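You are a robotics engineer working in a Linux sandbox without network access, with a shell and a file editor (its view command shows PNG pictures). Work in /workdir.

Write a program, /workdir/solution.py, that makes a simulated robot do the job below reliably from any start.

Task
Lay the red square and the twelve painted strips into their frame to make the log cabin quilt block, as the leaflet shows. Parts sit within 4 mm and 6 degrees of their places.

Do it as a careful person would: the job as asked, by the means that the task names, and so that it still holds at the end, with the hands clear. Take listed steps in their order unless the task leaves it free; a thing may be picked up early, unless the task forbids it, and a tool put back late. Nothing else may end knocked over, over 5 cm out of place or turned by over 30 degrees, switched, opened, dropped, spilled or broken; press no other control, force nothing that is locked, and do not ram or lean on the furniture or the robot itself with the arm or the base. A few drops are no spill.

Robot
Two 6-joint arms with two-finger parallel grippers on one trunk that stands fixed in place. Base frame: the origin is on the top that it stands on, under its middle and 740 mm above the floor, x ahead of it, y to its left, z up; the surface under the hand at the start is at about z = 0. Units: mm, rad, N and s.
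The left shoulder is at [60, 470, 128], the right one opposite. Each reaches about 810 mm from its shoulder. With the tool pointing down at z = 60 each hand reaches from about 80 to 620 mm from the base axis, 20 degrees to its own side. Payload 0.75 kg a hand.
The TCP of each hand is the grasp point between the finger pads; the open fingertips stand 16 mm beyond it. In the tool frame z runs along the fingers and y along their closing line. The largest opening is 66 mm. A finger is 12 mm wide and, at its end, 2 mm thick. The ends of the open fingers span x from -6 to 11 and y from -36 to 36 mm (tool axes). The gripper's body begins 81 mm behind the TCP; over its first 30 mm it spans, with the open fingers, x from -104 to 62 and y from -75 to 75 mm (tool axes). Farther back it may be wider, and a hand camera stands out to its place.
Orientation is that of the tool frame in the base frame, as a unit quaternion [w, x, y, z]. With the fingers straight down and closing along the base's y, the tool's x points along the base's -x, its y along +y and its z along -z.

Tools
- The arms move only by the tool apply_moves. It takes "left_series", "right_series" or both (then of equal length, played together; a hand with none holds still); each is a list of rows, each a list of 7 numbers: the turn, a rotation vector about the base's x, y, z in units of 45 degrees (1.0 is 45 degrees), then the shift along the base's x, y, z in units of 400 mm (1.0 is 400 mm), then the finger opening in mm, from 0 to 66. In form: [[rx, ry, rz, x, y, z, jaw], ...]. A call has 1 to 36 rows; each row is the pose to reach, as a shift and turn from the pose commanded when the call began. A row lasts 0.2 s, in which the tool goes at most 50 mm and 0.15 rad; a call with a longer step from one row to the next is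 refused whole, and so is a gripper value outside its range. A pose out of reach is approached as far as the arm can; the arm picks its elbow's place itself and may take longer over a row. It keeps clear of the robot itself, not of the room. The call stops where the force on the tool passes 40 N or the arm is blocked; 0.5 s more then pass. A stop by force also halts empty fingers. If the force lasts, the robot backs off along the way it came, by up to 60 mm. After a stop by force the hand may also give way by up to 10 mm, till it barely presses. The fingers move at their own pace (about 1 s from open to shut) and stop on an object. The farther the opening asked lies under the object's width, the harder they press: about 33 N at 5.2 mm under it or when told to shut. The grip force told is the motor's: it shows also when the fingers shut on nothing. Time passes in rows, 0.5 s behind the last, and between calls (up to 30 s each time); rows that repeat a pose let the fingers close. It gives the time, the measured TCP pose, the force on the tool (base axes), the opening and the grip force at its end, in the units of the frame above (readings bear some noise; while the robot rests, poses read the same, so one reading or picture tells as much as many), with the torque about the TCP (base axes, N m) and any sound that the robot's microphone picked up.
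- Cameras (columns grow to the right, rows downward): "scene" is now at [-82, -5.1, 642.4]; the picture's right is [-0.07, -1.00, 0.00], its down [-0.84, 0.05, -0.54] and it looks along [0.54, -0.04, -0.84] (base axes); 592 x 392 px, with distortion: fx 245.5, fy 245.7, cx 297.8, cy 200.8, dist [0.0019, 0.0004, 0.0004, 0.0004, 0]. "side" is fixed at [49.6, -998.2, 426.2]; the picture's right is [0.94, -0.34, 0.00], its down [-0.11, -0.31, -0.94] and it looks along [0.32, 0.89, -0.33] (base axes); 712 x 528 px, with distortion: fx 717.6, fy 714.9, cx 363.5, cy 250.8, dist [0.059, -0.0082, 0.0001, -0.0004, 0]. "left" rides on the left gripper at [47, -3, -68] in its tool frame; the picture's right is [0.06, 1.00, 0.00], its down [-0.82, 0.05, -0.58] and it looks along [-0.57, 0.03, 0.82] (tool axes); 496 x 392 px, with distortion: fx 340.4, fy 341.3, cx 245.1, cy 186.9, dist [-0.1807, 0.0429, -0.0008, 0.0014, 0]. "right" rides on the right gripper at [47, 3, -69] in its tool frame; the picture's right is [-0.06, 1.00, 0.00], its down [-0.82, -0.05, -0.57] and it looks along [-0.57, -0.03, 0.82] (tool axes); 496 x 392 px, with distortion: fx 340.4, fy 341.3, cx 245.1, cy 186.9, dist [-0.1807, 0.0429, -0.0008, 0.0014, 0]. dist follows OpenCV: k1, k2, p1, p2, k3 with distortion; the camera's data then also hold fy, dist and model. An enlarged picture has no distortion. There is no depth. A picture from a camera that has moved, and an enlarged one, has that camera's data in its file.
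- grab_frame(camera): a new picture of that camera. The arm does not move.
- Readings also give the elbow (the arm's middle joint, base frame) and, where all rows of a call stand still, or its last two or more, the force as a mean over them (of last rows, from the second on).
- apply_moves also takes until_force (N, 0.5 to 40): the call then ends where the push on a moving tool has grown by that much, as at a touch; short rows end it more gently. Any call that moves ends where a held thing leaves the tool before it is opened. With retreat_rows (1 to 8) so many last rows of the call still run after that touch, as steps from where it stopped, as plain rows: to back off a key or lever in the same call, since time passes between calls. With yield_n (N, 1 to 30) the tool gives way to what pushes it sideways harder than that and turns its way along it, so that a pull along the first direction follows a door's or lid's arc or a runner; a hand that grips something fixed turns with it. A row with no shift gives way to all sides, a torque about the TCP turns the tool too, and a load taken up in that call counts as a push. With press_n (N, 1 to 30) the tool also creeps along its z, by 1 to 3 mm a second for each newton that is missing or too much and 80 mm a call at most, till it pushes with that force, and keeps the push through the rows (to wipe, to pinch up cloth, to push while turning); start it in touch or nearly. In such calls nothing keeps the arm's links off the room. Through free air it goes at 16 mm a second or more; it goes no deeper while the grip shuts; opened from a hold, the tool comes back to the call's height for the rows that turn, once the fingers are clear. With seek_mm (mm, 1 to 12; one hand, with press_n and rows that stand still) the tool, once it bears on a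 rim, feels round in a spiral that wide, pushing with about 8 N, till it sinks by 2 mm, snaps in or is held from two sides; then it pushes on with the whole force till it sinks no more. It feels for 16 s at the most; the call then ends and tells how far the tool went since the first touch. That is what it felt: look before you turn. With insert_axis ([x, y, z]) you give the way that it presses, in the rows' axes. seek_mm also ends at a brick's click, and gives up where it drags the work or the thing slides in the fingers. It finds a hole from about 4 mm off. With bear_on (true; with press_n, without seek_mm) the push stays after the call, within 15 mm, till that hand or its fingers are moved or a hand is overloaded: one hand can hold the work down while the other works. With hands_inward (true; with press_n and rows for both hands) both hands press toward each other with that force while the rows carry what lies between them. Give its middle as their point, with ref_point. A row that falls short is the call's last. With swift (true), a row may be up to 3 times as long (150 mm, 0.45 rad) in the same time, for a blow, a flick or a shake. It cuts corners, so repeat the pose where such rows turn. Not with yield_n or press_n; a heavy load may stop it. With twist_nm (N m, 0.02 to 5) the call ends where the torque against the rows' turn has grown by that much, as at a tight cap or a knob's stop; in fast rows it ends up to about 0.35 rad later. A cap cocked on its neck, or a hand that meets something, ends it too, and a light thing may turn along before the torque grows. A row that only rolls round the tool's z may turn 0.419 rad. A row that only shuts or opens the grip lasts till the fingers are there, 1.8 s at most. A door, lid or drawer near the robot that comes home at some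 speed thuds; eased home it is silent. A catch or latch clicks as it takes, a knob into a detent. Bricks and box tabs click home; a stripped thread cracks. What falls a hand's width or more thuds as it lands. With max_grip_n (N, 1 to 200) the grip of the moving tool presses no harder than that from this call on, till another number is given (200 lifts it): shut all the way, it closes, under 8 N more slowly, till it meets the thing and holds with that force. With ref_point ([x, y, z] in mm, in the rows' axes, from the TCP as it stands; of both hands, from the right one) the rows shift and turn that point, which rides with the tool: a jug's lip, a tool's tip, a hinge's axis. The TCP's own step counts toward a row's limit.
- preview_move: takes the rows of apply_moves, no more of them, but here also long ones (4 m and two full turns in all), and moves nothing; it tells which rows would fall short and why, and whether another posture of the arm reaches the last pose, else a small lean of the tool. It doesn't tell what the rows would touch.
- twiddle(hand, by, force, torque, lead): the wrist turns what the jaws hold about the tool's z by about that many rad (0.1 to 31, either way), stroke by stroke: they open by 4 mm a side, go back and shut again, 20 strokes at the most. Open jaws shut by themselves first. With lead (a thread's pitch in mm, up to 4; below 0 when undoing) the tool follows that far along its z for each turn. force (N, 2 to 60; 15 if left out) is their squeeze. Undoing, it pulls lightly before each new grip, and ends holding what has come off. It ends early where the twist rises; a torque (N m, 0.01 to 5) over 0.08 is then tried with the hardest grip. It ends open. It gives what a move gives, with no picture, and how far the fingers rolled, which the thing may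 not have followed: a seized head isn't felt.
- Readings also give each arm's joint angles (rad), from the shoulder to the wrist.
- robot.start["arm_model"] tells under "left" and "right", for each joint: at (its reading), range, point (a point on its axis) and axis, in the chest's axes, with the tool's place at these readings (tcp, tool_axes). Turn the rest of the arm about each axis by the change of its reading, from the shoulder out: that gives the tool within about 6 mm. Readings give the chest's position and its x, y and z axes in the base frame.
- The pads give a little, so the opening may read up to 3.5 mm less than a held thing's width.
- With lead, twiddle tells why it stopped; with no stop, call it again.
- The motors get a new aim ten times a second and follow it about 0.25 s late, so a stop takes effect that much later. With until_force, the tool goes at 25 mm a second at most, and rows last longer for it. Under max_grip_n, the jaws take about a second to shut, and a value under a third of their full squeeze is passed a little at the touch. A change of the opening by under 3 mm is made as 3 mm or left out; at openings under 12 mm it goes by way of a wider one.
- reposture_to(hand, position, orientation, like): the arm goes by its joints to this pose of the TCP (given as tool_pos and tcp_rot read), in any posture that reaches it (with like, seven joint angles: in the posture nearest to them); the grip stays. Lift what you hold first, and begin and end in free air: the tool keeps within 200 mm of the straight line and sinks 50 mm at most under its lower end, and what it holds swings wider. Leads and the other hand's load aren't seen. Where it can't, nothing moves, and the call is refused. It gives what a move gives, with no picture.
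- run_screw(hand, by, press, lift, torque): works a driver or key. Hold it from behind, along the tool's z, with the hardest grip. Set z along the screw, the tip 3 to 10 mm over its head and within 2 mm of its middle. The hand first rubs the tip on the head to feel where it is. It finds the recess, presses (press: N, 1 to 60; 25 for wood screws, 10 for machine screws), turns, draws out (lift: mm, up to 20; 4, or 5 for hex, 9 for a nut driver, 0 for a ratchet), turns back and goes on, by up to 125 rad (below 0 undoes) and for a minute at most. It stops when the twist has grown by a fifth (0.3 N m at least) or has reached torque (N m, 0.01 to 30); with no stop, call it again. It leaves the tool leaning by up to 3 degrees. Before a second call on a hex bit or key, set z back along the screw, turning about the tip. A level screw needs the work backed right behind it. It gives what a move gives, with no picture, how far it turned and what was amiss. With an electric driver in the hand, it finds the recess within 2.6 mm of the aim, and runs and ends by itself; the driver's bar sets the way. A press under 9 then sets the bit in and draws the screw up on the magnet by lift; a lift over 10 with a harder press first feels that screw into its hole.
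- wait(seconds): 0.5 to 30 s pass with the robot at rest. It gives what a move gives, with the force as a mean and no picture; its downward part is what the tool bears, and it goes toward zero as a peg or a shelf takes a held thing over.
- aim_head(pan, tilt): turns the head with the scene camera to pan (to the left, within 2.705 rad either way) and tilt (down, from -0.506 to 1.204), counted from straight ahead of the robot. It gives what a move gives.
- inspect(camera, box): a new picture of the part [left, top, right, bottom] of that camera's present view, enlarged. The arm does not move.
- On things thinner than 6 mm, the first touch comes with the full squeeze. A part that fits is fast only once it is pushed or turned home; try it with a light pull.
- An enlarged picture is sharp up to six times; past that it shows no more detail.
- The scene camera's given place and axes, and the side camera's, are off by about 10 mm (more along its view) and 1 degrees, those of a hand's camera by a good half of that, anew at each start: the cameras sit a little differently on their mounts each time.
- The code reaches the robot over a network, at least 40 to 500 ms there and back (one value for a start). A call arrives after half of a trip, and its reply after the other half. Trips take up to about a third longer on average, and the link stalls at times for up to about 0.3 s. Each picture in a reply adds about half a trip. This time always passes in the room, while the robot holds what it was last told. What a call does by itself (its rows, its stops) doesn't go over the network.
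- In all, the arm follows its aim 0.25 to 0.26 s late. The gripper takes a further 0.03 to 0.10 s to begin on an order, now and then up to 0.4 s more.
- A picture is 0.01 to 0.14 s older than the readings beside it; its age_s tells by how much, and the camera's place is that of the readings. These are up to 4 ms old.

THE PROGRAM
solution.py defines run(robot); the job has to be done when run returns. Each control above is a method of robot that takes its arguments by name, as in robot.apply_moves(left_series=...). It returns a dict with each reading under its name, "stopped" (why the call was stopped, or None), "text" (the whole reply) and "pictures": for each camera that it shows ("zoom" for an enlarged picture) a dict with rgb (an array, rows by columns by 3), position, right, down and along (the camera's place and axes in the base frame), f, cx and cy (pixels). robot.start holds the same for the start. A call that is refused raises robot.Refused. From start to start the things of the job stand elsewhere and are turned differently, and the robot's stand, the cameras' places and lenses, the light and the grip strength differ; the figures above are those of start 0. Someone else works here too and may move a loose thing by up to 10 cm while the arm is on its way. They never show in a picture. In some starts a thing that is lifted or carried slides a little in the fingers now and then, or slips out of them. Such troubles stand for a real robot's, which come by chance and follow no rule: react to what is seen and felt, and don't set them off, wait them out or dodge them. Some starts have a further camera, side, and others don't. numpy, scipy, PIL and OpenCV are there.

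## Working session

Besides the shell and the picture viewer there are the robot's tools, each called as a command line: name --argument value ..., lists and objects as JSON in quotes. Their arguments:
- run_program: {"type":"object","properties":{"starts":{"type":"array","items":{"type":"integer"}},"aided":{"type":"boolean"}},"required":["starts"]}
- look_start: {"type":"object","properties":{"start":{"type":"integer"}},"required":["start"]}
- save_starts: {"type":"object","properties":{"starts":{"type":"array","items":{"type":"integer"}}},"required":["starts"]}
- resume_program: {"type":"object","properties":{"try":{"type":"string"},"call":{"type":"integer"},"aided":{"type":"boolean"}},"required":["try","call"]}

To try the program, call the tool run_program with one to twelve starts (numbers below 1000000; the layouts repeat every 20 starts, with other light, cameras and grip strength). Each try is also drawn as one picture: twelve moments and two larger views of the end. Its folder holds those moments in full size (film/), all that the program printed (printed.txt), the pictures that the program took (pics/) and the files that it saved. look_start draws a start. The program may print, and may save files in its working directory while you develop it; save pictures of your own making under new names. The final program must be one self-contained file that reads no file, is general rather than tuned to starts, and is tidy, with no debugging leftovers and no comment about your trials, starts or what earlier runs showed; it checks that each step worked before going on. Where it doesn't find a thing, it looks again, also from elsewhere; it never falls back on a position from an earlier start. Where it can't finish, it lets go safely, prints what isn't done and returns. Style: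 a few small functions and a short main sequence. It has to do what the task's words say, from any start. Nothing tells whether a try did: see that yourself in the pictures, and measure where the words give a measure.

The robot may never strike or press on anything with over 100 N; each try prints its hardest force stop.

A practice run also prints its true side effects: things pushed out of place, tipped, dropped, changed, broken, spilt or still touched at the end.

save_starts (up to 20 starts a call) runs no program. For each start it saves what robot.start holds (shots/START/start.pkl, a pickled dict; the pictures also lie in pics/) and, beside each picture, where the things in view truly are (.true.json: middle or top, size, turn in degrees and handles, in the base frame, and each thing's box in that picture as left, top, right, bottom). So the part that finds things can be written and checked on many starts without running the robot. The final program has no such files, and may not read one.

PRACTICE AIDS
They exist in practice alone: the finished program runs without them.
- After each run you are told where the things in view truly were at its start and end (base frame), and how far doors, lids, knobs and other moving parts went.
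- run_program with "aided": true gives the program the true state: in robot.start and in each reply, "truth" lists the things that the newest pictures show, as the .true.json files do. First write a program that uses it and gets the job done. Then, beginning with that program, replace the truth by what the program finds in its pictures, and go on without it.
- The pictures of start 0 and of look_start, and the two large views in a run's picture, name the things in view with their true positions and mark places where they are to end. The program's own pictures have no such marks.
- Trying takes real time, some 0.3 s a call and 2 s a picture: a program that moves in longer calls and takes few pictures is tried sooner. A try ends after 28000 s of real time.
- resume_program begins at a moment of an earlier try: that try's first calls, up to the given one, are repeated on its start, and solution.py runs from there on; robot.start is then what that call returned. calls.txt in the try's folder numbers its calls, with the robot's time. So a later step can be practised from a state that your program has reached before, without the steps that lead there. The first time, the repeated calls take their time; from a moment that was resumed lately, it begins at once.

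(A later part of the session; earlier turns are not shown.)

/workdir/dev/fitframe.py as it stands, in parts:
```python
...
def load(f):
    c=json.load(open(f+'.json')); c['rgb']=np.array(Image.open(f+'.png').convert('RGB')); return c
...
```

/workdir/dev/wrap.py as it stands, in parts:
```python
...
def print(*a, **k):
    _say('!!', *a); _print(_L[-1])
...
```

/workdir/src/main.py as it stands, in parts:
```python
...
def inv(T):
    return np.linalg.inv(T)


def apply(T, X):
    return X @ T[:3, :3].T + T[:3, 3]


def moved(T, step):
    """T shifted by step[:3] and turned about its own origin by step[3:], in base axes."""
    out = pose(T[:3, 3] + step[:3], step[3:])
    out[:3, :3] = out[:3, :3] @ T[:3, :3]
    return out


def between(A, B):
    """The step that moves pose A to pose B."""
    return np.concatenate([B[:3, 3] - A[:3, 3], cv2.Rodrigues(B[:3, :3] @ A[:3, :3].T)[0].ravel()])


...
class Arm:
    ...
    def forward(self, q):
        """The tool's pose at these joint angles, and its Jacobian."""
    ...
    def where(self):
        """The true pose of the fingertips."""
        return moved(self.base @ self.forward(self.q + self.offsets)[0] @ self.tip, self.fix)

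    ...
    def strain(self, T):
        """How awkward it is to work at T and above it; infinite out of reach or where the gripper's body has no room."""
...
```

View /workdir/pics/a.png

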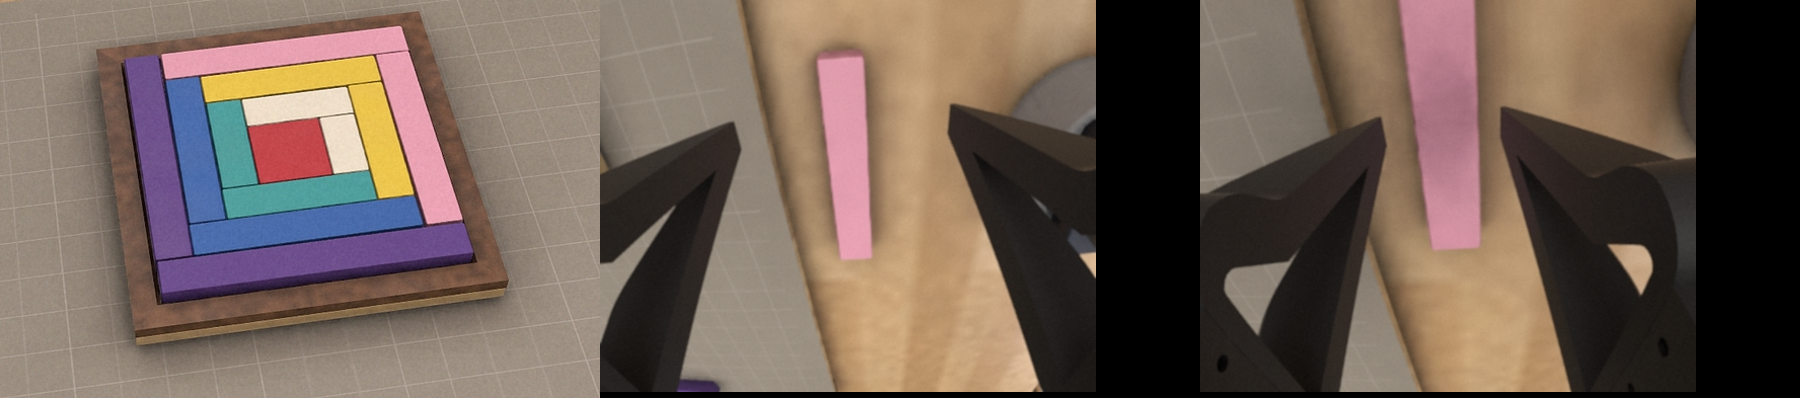

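```bash
cd /workdir/dev; python - <<'E'
from dbg import *
np.set_printoptions(precision=3)
arm,goal,T=pickle.load(open('/tmp/arm519.pkl','rb'))
print(T,goal,arm.offsets)
arm.q=goal; print(S.between(T,arm.where()))
print(arm.strain(T), np.linalg.norm(S.apply(T, np.array([0, 0, -217])) - arm.points[1]))
g=S.inv(arm.base) @ S.moved(T, -arm.fix) @ S.inv(arm.tip)
x,y,_=g[:3,3]-arm.points[0]; waist=-arm.side*np.arctan2(y,x); q=np.array([waist,.3,1.2,0,1.5,waist+arm.side*np.arctan2(-T[0,1],T[1,1])])
for _ in range(15):
    F,J=arm.forward(q); step=np.linalg.solve(J,S.between(F,g)); q=q+step/max(1,abs(step).max()/.4); q[2]=max(q[2],.1); print(q,np.linalg.norm(S.between(F,g)[:3]).round(1))
for e in (0,.1,.2,.3,.4,.5,.7):
    q[2]=e; F=arm.forward(q)[0]; print(e,np.linalg.norm(S.apply(F,np.array([0,0,-200]))-arm.points[1]).round(1))
E
```

```text
[[ -0.01   -1.     -0.004 549.061]
 [ -0.94    0.011  -0.342 106.83 ]
 [  0.342  -0.     -0.94   75.   ]
 [  0.      0.      0.      1.   ]] [0.537 1.059 0.339 0.225 1.653 2.044] [-0.008 -0.001 -0.015  0.075 -0.065  0.055]
[ 0.  0. -0.  0.  0.  0.]
inf 588.3854373795801
[0.521 0.7   0.959 0.246 1.295 2.064] 195.8
[0.529 0.928 0.591 0.302 1.458 2.05 ] 46.5
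[0.529 1.013 0.414 0.3   1.545 2.085] 10.8
[0.529 1.048 0.343 0.3   1.579 2.096] 2.4
[0.529 1.057 0.325 0.301 1.587 2.099] 0.4
[0.529 1.058 0.324 0.301 1.588 2.099] 0.0
[0.529 1.058 0.324 0.301 1.588 2.099] 0.0
[0.529 1.058 0.324 0.301 1.588 2.099] 0.0
[0.529 1.058 0.324 0.301 1.588 2.099] 0.0
[0.529 1.058 0.324 0.301 1.588 2.099] 0.0
[0.529 1.058 0.324 0.301 1.588 2.099] 0.0
[0.529 1.058 0.324 0.301 1.588 2.099] 0.0
[0.529 1.058 0.324 0.301 1.588 2.099] 0.0
[0.529 1.058 0.324 0.301 1.588 2.099] 0.0
[0.529 1.058 0.324 0.301 1.588 2.099] 0.0
0 603.0
0.1 605.2
0.2 606.0
0.3 605.1
0.4 602.8
0.5 599.0
0.7 586.9
```

```bash
cd /workdir; python - <<'E'
import pickle,glob,numpy as np,re,collections
qs=[];msgs=collections.Counter()
for r in sorted(glob.glob('runs/01[468]_*/rec.pkl')):
    d=pickle.load(open(r,'rb')); low=[]
    for i,(n,k,c) in enumerate(d['log'],1):
        if n=='apply_moves':
            h='left' if 'left_series' in k else 'right'; q=c[h+'_joint angles']; qs.append(q[3])
            if q[3]<.5: low.append(f"{i}:{q[3]:.2f}@{c[h+'_tool_pos'][2]:.0f}")
            for l in c['text'].split('\n'):
                if not re.match(r'(t:|left|right|chest|head)',l): msgs[re.sub(r'[\d.]+','#',l)[:150]]+=1
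    if low: print(r[5:17],*low)
print(np.percentile(qs,[.1,1,5,10])); print(msgs.most_common(8))
E
```

```text
014_start300 35:0.50@90 234:0.47@68 235:0.28@90
014_start303 36:0.48@86 279:0.30@117 281:0.26@120 282:0.27@118 283:0.25@119 284:0.27@119 285:0.26@119 286:0.26@119 287:0.26@119 288:0.35@107 290:0.25@120 293:0.43@112 295:0.41@111 300:0.44@106 303:0.39@110 304:0.39@110 306:0.38@109 311:0.35@106 314:0.33@107 315:0.31@106 317:0.31@106 322:0.30@104 324:0.29@104 326:0.29@104 327:0.29@104 328:0.29@103 329:0.28@103 330:0.23@107 331:0.23@107 336:0.24@106 338:0.24@106 340:0.25@106 341:0.22@107 342:0.20@105 343:0.20@104 344:0.27@105 345:0.29@100 350:0.22@109 352:0.21@108 354:0.22@107 359:0.22@106 361:0.22@105 363:0.25@105 368:0.26@105 370:0.27@104 372:0.25@104 377:0.24@103 380:0.28@103 382:0.23@101 387:0.22@102 390:0.29@101 391:0.29@102 393:0.28@102 398:0.25@100 400:0.28@97 402:0.31@94 404:0.27@100 406:0.28@98 408:0.27@99 410:0.26@99 415:0.26@98 417:0.32@85 419:0.27@98 421:0.29@94 423:0.25@98 425:0.29@91 427:0.27@95 429:0.27@96 431:0.27@95 433:0.27@95 435:0.27@96 437:0.26@96 439:0.28@92 441:0.29@91 443:0.26@94 445:0.23@93 447:0.23@95 449:0.26@94 451:0.28@90 453:0.28@89 455:0.28@89 457:0.29@89 459:0.26@93 461:0.24@92 463:0.24@92 465:0.25@92 467:0.23@92 469:0.25@92 471:0.25@91 473:0.23@91 475:0.24@91 477:0.22@87 479:0.23@89 481:0.23@88 483:0.23@88 485:0.25@88 487:0.23@88 489:0.22@88 491:0.22@88 493:0.24@87 494:0.24@87 495:0.24@87 496:0.26@87 497:0.32@74 498:0.32@74 499:0.28@87 504:0.24@86 507:0.25@86 508:0.20@87 510:0.21@86 512:0.21@86 514:0.21@85 515:0.21@85 516:0.21@85 517:0.21@85 518:0.21@85 519:0.21@85 520:0.21@85 521:0.21@85 527:0.22@84 530:0.22@85 531:0.23@84 533:0.33@71 538:0.28@79 541:0.29@80 542:0.26@79 544:0.25@79 545:0.26@53 546:0.24@52
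014_start304 193:0.43@87 288:0.43@87
014_start308 209:0.49@92
014_start309 120:0.26@85 230:0.28@89 232:0.45@66
014_start310 168:0.42@83 176:0.31@86 265:0.43@95 274:0.50@90 421:0.47@48 425:0.32@86
014_start312 104:0.39@90 180:0.41@90
014_start313 36:0.47@89 183:0.31@77 189:0.35@82 359:0.50@90
014_start316 153:0.34@89 154:0.34@89 160:0.45@86 364:0.50@91
014_start318 174:0.48@90 181:0.48@89 231:0.44@90
014_start319 141:0.40@94 148:0.39@92 221:0.45@83 263:0.39@68 270:0.38@86
016_start401 111:0.35@85 113:0.33@61 115:0.44@50 116:0.43@58 117:0.44@57 118:0.43@52 122:0.50@74 123:0.44@85 219:0.45@86 231:0.46@89 326:0.45@89
016_start402 145:0.49@92 151:0.47@89
016_start403 38:0.48@88 237:0.44@88 243:0.37@89 245:0.49@69 253:0.45@91
016_start405 74:0.36@79 286:0.47@88 292:0.45@88
016_start407 171:0.49@85 177:0.38@86
016_start410 36:0.46@85 168:0.41@79
016_start411 205:0.30@36 206:0.41@53 207:0.36@107
016_start415 183:0.49@86 272:0.42@90 381:0.41@97 533:0.46@103 564:0.36@69 566:0.31@104 567:0.38@114 568:0.38@113 695:0.38@98 696:0.34@94 706:0.41@91
016_start417 246:0.36@88 247:0.34@71 249:0.48@65
016_start421 321:0.48@84
018_start501 106:0.30@88 108:0.36@69 110:0.45@56 111:0.43@53 117:0.42@85 261:0.42@88 285:0.49@86 298:0.50@80
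018_start503 32:0.49@91
018_start505 85:0.40@89 92:0.41@89 261:0.41@89 272:0.42@80
018_start506 36:0.35@84 38:0.42@77 46:0.47@81
018_start508 36:0.44@92
018_start509 42:0.47@89 49:0.43@88 96:0.42@90 98:0.45@58 100:0.48@57 116:0.49@91 219:0.41@88 253:0.47@92 325:0.41@84 327:0.47@53 329:0.48@55 335:0.44@83
018_start510 201:0.33@88 210:0.30@91 254:0.44@89
018_start515 127:0.40@100 136:0.46@91 201:0.42@88 202:0.41@88 357:0.45@97 370:0.49@94
018_start517 110:0.41@90 266:0.46@90 267:0.42@83 269:0.47@61 290:0.44@88
018_start519 223:0.49@76 280:0.22@72 287:0.29@64 289:0.34@90 301:0.42@72 308:0.47@88
[0.213 0.286 0.599 0.686]
[('stopped in row # (right hand): the held thing left the tool; the commanded pose is now the measured one', 3), ('stopped in row # (left hand): the held thing left the tool; the commanded pose is now the measured one', 2)]
```

```bash
cd /workdir; wc -l src/main.py; sed -n 1,400p src/main.py
```

```text
1124 src/main.py
"""Lays the red square and the twelve strips into their frame as a log cabin block.

The scene camera finds the parts. The hand cameras measure them closely and calibrate the arms on the way.
Each strip is held by its upper edge, lowered beside its place, slid up to the block and let go.
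Poses are 4 x 4 matrices in the base frame; units are mm and rad.
"""
from contextlib import suppress
from itertools import combinations, permutations, product

import cv2
import numpy as np
from scipy.linalg import block_diag
from scipy.spatial import ConvexHull

DEG = np.pi / 180
WIDE, THICK, ROUND = 22, 15, 1.5        # cross-section of a strip, and the radius of its edges
SHADE = .3                              # how much of a lying part's rounded edge is lost in its shadow
TABLE, BOARD, FLOOR = 0, 13, 24         # heights of the table, the board and the frame's floor
RIM = 8                                 # the frame's wall above its floor
DEPTH = 6                               # how far the fingertips reach down a part's sides
CRUISE = 75                             # height of the fingertips on the way
BACK = 585                              # where the things behind the board begin

RED, CREAM, TEAL, YELLOW, BLUE, PINK, PURPLE, BROWN, BLACK, GREY = range(1, 11)
HSV_RANGES = {                          # in a picture balanced so that the board is grey 150
    GREY: ((0, 360), (0, .14), (88, 198)),
    BLACK: ((0, 360), (0, .3), (0, 88)),
    BROWN: ((352, 392), (.17, .75), (25, 165)),
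    CREAM: ((0, 360), (0, .14), (198, 999)),
    RED: ((338, 364), (.48, 1), (45, 999)),
    PINK: ((288, 338), (.12, .7), (60, 999)),
    PURPLE: ((238, 288), (.17, 1), (35, 999)),
    BLUE: ((204, 238), (.32, 1), (45, 999)),
    TEAL: ((165, 204), (.32, 1), (40, 999)),
    YELLOW: ((44, 70), (.4, 1), (70, 999))}


class Setback(Exception):
    """A step did not work; the scene has to be looked at anew."""


# ---------------------------------------------------------------- geometry

def pose(shift=(0, 0, 0), turn=(0, 0, 0)):
    T = np.eye(4)
    T[:3, :3] = cv2.Rodrigues(np.array(turn, float))[0]
    T[:3, 3] = shift
    return T


def spin(angle):
    return pose(turn=(0, 0, angle))


def inv(T):
    return np.linalg.inv(T)


def apply(T, X):
    return X @ T[:3, :3].T + T[:3, 3]


def moved(T, step):
    """T shifted by step[:3] and turned about its own origin by step[3:], in base axes."""
    out = pose(T[:3, 3] + step[:3], step[3:])
    out[:3, :3] = out[:3, :3] @ T[:3, :3]
    return out


def between(A, B):
    """The step that moves pose A to pose B."""
    return np.concatenate([B[:3, 3] - A[:3, 3], cv2.Rodrigues(B[:3, :3] @ A[:3, :3].T)[0].ravel()])


def at_height(T, z):
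    return pose((0, 0, z - T[2, 3])) @ T


def heading(T):
    return np.arctan2(T[1, 0], T[0, 0])


def unit(v):
    return v / np.linalg.norm(v, axis=-1, keepdims=True)


def slack(across, turn, up=0, tilt=0):
    """How far a pose may be off, in mm and degrees."""
    return np.array([across, across, up, tilt * DEG, tilt * DEG, turn * DEG])


class Solid:
    """A convex body with points along its longer edges."""

    def __init__(self, corners, spacing=3, shortest=3):
        self.corners = corners = np.array(corners, float)
        self.planes = np.unique(ConvexHull(corners).equations.round(5) + 0, axis=0)
        touches = abs(corners @ self.planes[:, :3].T + self.planes[:, 3]) < .02
        rows = []
        for f, g in combinations(range(len(self.planes)), 2):
            ends = corners[touches[:, f] & touches[:, g]]
            if len(ends) == 2 and (length := np.linalg.norm(ends[1] - ends[0])) > shortest:
                along = (ends[1] - ends[0]) / length
                rows += [[*(ends[0] + s * along), *along, f, g]
                         for s in np.linspace(1.5, length - 1.5, int(length / spacing) + 1)]
        rows = np.array(rows)
        self.points, self.along, self.faces = rows[:, :3], rows[:, 3:6], rows[:, 6:].astype(int)

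    def entry(self, eye, X):
        """Where the rays from the eye (0) through the points X (1) enter the body."""
        start = self.planes[:, :3] @ eye + self.planes[:, 3]
        slope = (X - eye) @ self.planes[:, :3].T
        t = -start / np.where(abs(slope) < 1e-9, 1e-9, slope)
        enter, leave = np.where(slope < 0, t, 0).max(1), np.where(slope >= 0, t, np.inf).min(1)
        return np.where(enter < leave, enter, np.inf)


class Thing:
    """A painted thing with its pose T (None while unknown) and the share of its edges that a picture bore out."""

    def __init__(self, name, colour, solids, T=None, gripped=False):
        self.name, self.colour, self.solids, self.T, self.gripped = name, colour, solids, T, gripped
        self.slack, self.sought, self.seen, self.match = slack(0, 0), 0, 0, 0

    def corners(self, T=None):
        return apply(self.T if T is None else T, np.concatenate([s.corners for s in self.solids]))

    def contains(self, X):
        """Whether any of these points lies inside."""
        X = apply(inv(self.T), X)
        return any((X @ s.planes[:, :3].T < -s.planes[:, 3]).all(1).any() for s in self.solids)


class Piece(Thing):
    """A part of the block; place is its pose in the frame, with x along it and y away from the middle."""

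    def __init__(self, name, colour, size, place):
        self.size, self.place, self.laid = np.array([*size, THICK]), place, False
        half = self.size / 2 - .3 * ROUND
        super().__init__(name, colour, [Solid(list(product(*zip(-half, half))))])

    def bulk(self, T, margin):
        """Points all through the piece at pose T, grown by the margin."""
        return apply(T, np.array(list(product(*(np.linspace(-h, h, int(h / 5) + 2) for h in self.size / 2 + margin)))))

    def flat(self):
        return abs(self.T[2, :3]).argmax() == 2

    def stance(self):
        """Axes on the piece with z up and y between the faces to hold it by, and its size along them."""
        up = abs(self.T[2, :3]).argmax()
        y, z = np.eye(3)[1 if up == 2 else 2], np.eye(3)[up] * np.sign(self.T[2, up])
        axes = np.transpose([np.cross(y, z), y, z])
        return block_diag(axes, 1), self.size @ abs(axes)

    def turns(self):
        """The turns about the upright after which it looks the same."""
        axes, size = self.stance()
        return [axes @ spin(k * np.pi / 2) @ axes.T for k in ((0, 1, 2, 3) if size[0] == size[1] else (0, 2))]


def make_pieces():
    """The leaflet's order: the square, then round it by the right, far, left and near side."""
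    pieces = [Piece('red square', RED, (2 * WIDE, 2 * WIDE), pose((0, 0, THICK / 2)))]
    low, high = np.full(2, -WIDE), np.full(2, WIDE)
    paints = dict(cream=CREAM, teal=TEAL, yellow=YELLOW, blue=BLUE, pink=PINK, purple=PURPLE)
    for k, (paint, kind) in enumerate(product(paints, ('short', 'long'))):
        out = np.array([(0, -1), (1, 0), (0, 1), (-1, 0)][k % 4])
        middle = (low + high + out * (high - low + WIDE)) / 2
        place = pose((*middle, THICK / 2), (0, 0, np.arctan2(-out[0], out[1])))
        pieces.append(Piece(f'{kind} {paint} strip', paints[paint], ((high - low) @ abs(out[::-1]), WIDE), place))
        low, high = low + WIDE * np.minimum(out, 0), high + WIDE * np.maximum(out, 0)
    return pieces


def make_frame():
    """Four mitred bars with a chamfer on the inside; the origin is the middle of the floor."""
    profile = (88.5, 0), (88.5, RIM - 2), (90.5, RIM), (104.5, RIM), (104.5, 0)
    bar = np.array([(r, side * r, z) for r, z in profile for side in (1, -1)])
    return Thing('frame', BROWN, [Solid(apply(spin(k * np.pi / 2), bar), 4, 100) for k in range(4)])


def make_fingers(opening, length=18, T=np.eye(4)):
    """The outline of the fingers over this length; the origin lies between their tips."""
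    tip = np.array(list(product((-4.5, 4.5), (0, 5), [0])))
    taper = np.array(list(product((-.367, .206), (.106, .428), [-1])))
    wedge = np.r_[tip, tip + length * taper] + (0, opening / 2, 0)
    return Thing('fingers', BLACK, [Solid(wedge * (1, side, 1), length / 25, 6) for side in (1, -1)], T)


# ---------------------------------------------------------------- pictures

class View:
    """A picture with its camera's pose T and a colour label for each pixel."""

    def __init__(self, picture, grey=None, frame=None):
        self.f = np.array([picture['f'], picture.get('fy', picture['f'])])
        self.centre = np.array([picture['cx'], picture['cy']])
        self.dist = picture.get('dist', np.zeros(5))
        axes = np.transpose([picture['right'], picture['down'], picture['along']])
        self.T = pose(picture['position'], cv2.Rodrigues(axes)[0])
        self.raw = cv2.GaussianBlur(picture['rgb'].astype(np.float32), (0, 0), .7)
        self.size = np.array(self.raw.shape[1::-1])
        self.grey = self.board_colour(frame) if grey is None else grey
        rgb = self.raw * (150 / self.grey).astype(np.float32)
        self.rgb = np.where(self.raw > 248, rgb.max(2, keepdims=True), rgb)
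        self.label = self.classify()

    def board_colour(self, frame):
        """The commonest tint on the board, away from the frame if that is known."""
        X = np.array(list(product(range(205, 550, 5), range(-420, 320, 5), [BOARD])))
        uv = self.project(X[abs(apply(inv(frame.T), X)).max(1) > 130] if frame else X)
        u, v = uv[self.inside(uv)].astype(int).T
        rgb = self.raw[v, u]
        rgb = rgb[rgb.sum(1) > .6 * np.percentile(rgb.sum(1), 70)]
        tint = rgb / rgb.sum(1, keepdims=True)
        for _ in range(3):
            away = np.linalg.norm(tint - np.median(tint, 0), axis=1)
            rgb, tint = (a[away < np.percentile(away, 75)] for a in (rgb, tint))
        return np.median(rgb, 0)

    def classify(self):
        hue, sat, val = cv2.split(cv2.cvtColor(self.rgb, cv2.COLOR_RGB2HSV))
        label = np.zeros(hue.shape, np.uint8)
        for colour, (h, s, v) in HSV_RANGES.items():
            label[((hue - h[0]) % 360 <= h[1] - h[0]) & (s[0] <= sat) & (sat <= s[1]) & (v[0] <= val) & (val <= v[1])] = colour
        black = (label == BLACK).astype(np.uint8)
        robot = cv2.dilate(cv2.morphologyEx(black, cv2.MORPH_OPEN, np.ones((13, 13))), np.ones((17, 17)))
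        return np.where(black > robot, 0, label)

    def project(self, X):
        X = (X - self.T[:3, 3]) @ self.T[:3, :3]
        x, y = np.clip(X[..., :2] / np.maximum(X[..., 2:], 1), -1.6, 1.6).T
        k1, k2, p1, p2, _ = self.dist
        r = x * x + y * y
        gain = 1 + k1 * r + k2 * r * r
        bent = x * gain + 2 * p1 * x * y + p2 * (r + 2 * x * x), y * gain + p1 * (r + 2 * y * y) + 2 * p2 * x * y
        return np.array(bent).T * self.f + self.centre

    def inside(self, uv, margin=1):
        return ((uv >= margin) & (uv <= self.size - 1 - margin)).all(-1)

    def labels(self, uv):
        u, v = np.moveaxis(np.clip(uv.round().astype(int), 0, self.size - 1), -1, 0)
        return self.label[v, u]

    def colours(self, uv):
        return cv2.remap(self.rgb, uv.astype(np.float32), None, cv2.INTER_LINEAR, borderMode=cv2.BORDER_REPLICATE)

    def shows(self, thing):
        return any(self.inside(self.project(apply(thing.T, s.points)), 4).any() for s in thing.solids)

    def hide(self, thing):
        """Marks what the thing covers as part of the robot."""
        for solid in thing.solids:
            uv = self.project(apply(thing.T, solid.points))
            cv2.fillConvexPoly(self.label, cv2.convexHull(uv.round().astype(np.int32)), BLACK)


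def first_hit(things, eye, X):
    """For each ray from the eye through X: which thing it meets first (-1 for none), and where."""
    nearest, who = np.full(len(X), np.inf), np.full(len(X), -1)
    for i, thing in enumerate(things):
        back = inv(thing.T)
        for solid in thing.solids:
            t = solid.entry(apply(back, eye), apply(back, X))
            who[t < nearest] = i
            nearest = np.minimum(nearest, t)
    return who, nearest


def outline(view, thing):
    """Points round a thing's top and on its silhouette: place, direction, way outward, whether on the top, bulge.

    Sides that look very narrow do not count, nor do cream ones, which look like the board.
    """
    rows = []
    for solid in thing.solids:
        X, along = apply(thing.T, solid.points), solid.along @ thing.T[:3, :3].T
        normals = solid.planes[solid.faces, :3] @ thing.T[:3, :3].T
        sight = unit(X - view.T[:3, 3])
        facing = (normals * sight[:, None]).sum(2) < 0
        top, rim = facing & (normals[..., 2] > .72) & (thing.colour < BROWN), facing.sum(1) == 1
        own = np.where(top.any(1), top.argmax(1), facing.argmax(1))
        face, other = normals[np.arange(len(X)), own], normals[np.arange(len(X)), 1 - own]
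        pixels = THICK * abs((face * sight).sum(1)) * view.f[0] / np.linalg.norm(X - view.T[:3, 3], axis=1)
        clear = rim & (thing.colour != CREAM) & ((pixels > 5) | (thing.colour >= BROWN))
        keep = (top.any(1) & (rim | (not thing.gripped)) | clear) & view.inside(view.project(X), 4)
        leaving = other - face * (other * face).sum(1, keepdims=True)
        out = unit(np.cross(along, sight))
        out *= np.sign((out * leaving).sum(1, keepdims=True))
        rounding = ROUND * (1 - .7 * abs(normals @ out[..., None]).sum((1, 2)))
        rounding -= SHADE * (top.any(1) & (not thing.gripped))
        rounding *= rim & (thing.colour not in (CREAM, BROWN, BLACK))
        rows.append(np.c_[X, along, out, top.any(1), rounding][keep])
    return np.concatenate(rows)


def expected_edges(view, things, others, fine):
    """The outline points that nothing hides: owner, outline row, and whether the same paint goes on beyond."""
    eye, everything = view.T[:3, 3], things + others
    parts = [outline(view, thing) for thing in things]
    owner, rows = np.repeat(range(len(parts)), [len(p) for p in parts]), np.concatenate(parts)
    paint = np.array([thing.colour for thing in everything] + [0])
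    X = rows[:, :3]
    pixel = rows[:, 6:9] * np.linalg.norm(X - eye, axis=1, keepdims=True) / view.f[0]
    who, where = (a.reshape(3, -1) for a in first_hit(everything, eye, np.r_[X + 2 * pixel, X - 2 * pixel, X + .01 * pixel]))
    crease = (paint[who[0]] == paint[owner]) & ((paint[owner] != CREAM) | (who[0] != owner))
    keep = (who[1] == owner) & (where[2] > .995) & (~crease | ((rows[:, 9] > 0) & fine))
    return owner[keep], rows[keep], crease[keep]


def step_along(view, line, tangent, colour, crease, s):
    """Where, at the places s on each line, the paint ends, and how clearly."""
    rgb = sum(view.colours(line + k * tangent[:, None]) for k in (-1.5, 0, 1.5)) / 3
    label, count = view.labels(line), len(s) - 16
    pale = rgb.sum(2) * np.isin(label, (CREAM, GREY)) * (colour == CREAM)
    label = np.where(pale > 0, np.where(pale > .88 * pale.max(1, keepdims=True), CREAM, GREY), label)

    def at(a, k):
        return a[:, 8 + k:8 + k + count]

    before, here, after = (np.linalg.norm(at(rgb, k + 2) - at(rgb, k - 2), axis=2) for k in (-1, 0, 1))
    ok = (here >= before) & (here > after) & (here > 10) & (at(label, -4) == colour) & view.inside(at(line, 0), 3)
    ok &= crease | (at(label, 4) != colour) | (at(label, 8) != colour)
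    ok &= (colour == BLACK) | ((at(label, 4) != BLACK) & (at(label, 6) != BLACK))
    score = ok * np.minimum(here, 60) * np.exp(-(s[8:-8] / s[-9]) ** 2)
    i, best = np.arange(len(line)), score.argmax(1)
    before, here, after, found = before[i, best], here[i, best], after[i, best], score[i, best] > 0
    offset = s[8 + best] + .25 * (after - before) / np.maximum(2 * here - after - before, 1e-6)
    return found * offset, found * np.minimum(here / 30, 1)


def find_edges(view, things, others, reach):
    """Seeks each expected edge point within reach (px): owner, place, px per mm across the edge, offset, weight."""
    owner, rows, crease = expected_edges(view, things, others, reach <= 4)
    X = rows[:, :3] + rows[:, 6:9] * rows[:, 10:]
    if not len(X):
        return owner, X, X, X[:, 0], X[:, 0]
    uv, colour = view.project(X), np.array([thing.colour for thing in things])[owner]
    slope = np.stack([view.project(X + .1 * axis) - uv for axis in np.eye(3)], 2) / .1
    tangent = unit(np.einsum('nij,nj->ni', slope, rows[:, 3:6]))
    normal = tangent[:, ::-1] * (1, -1)
    normal *= np.sign(np.einsum('ni,nij,nj->n', normal, slope, rows[:, 6:9]))[:, None]
    s = np.arange(-reach - 4, reach + 4.1, .5)
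    offset, weight = step_along(view, uv[:, None] + s[:, None] * normal[:, None], tangent, colour[:, None], crease[:, None], s)
    hidden = (view.labels(uv - 3 * normal) == BLACK) | (view.labels(uv + 3 * normal) == BLACK)
    keep = (weight > 0) | ~hidden | (colour == BLACK)
    return [a[keep] for a in (owner, X, np.einsum('ni,nij->nj', normal, slope), offset, weight)]


def fit(view, things, reaches, others=(), camera=np.zeros((6, 6))):
    """Moves the things (within their slack) and the camera (within that covariance) onto the picture's edges.

    The others only hide edges. Returns the camera's remaining covariance.
    """
    root = block_diag(*[np.diag(t.slack + 1e-7) for t in things], np.linalg.cholesky(camera + 1e-14 * np.eye(6)))
    movers = things + [view]
    priors = [m.T for m in movers]
    for reach in reaches:
        owner, X, slope, offset, weight = find_edges(view, things, list(others), reach)
        origins = np.array([m.T[:3, 3] for m in movers])
        J = np.zeros((len(X), len(movers), 6))
        J[np.arange(len(X)), owner] = np.c_[slope, np.cross(X - origins[owner], slope)]
        J[:, -1] = -np.c_[slope, np.cross(X - origins[-1], slope)]
        J = J.reshape(len(X), len(root)) @ root
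        away = np.linalg.solve(root, np.concatenate([between(T, m.T) for T, m in zip(priors, movers)]))
        step = np.zeros(len(root))
        for scale in (reach, reach / 2, reach / 4, reach / 4):
            trust = weight / (1 + ((offset - J @ step) / scale) ** 2) / 4
            H = J.T * trust @ J + np.eye(len(root))
            step = np.linalg.solve(H, J.T @ (trust * offset) - away)
        for mover, part in zip(movers, (root @ step).reshape(-1, 6)):
            mover.T = moved(mover.T, part)
    good = (weight > 0) & (abs(offset - J @ step) < .8 + .35 * np.linalg.norm(slope, axis=1))
    for i, thing in enumerate(things):
        thing.sought, thing.seen = (owner == i).sum(), good[owner == i].sum()
        thing.match = thing.seen / max(1, thing.sought)
    return (root @ np.linalg.solve(H, root.T))[-6:, -6:]


def swing(view, things, span=54):
    """Turns a poorly known camera until the things roughly cover their colours in the picture."""
    solids = [(t, s, s.corners.mean(0)) for t in things for s in t.solids]
    X = np.concatenate([apply(t.T, middle + .8 * (s.points[::5] - middle)) for t, s, middle in solids])
    colour = np.concatenate([np.full(len(s.points[::5]), t.colour) for t, s, _ in solids])
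    near = view.inside(view.project(X), -span)
    uv, colour = view.project(X[near]) - view.centre, colour[near]
    shifts = np.array(list(product(range(-span, span + 1, 3), repeat=2)))
    best = (-np.inf,)
    for roll, zoom in product(np.arange(-8, 9, 2) * DEG, (.92, 1, 1.08)):
        spun = zoom * uv @ spin(roll)[:2, :2].T + view.centre + shifts[:, None]
        seen = view.labels(spun)
        score = (view.inside(spun) * np.where(seen == colour, 1, np.where(seen == BLACK, 0, -.5))).sum(1)
        best = max(best, (score.max(), roll, zoom, *shifts[score.argmax()]))
    _, roll, zoom, du, dv = best
    depth = np.median(np.linalg.norm(X[near] - view.T[:3, 3], axis=1))
    view.T = view.T @ pose((0, 0, depth * (1 - 1 / zoom)), (dv / view.f[0], -du / view.f[0], -roll))
```

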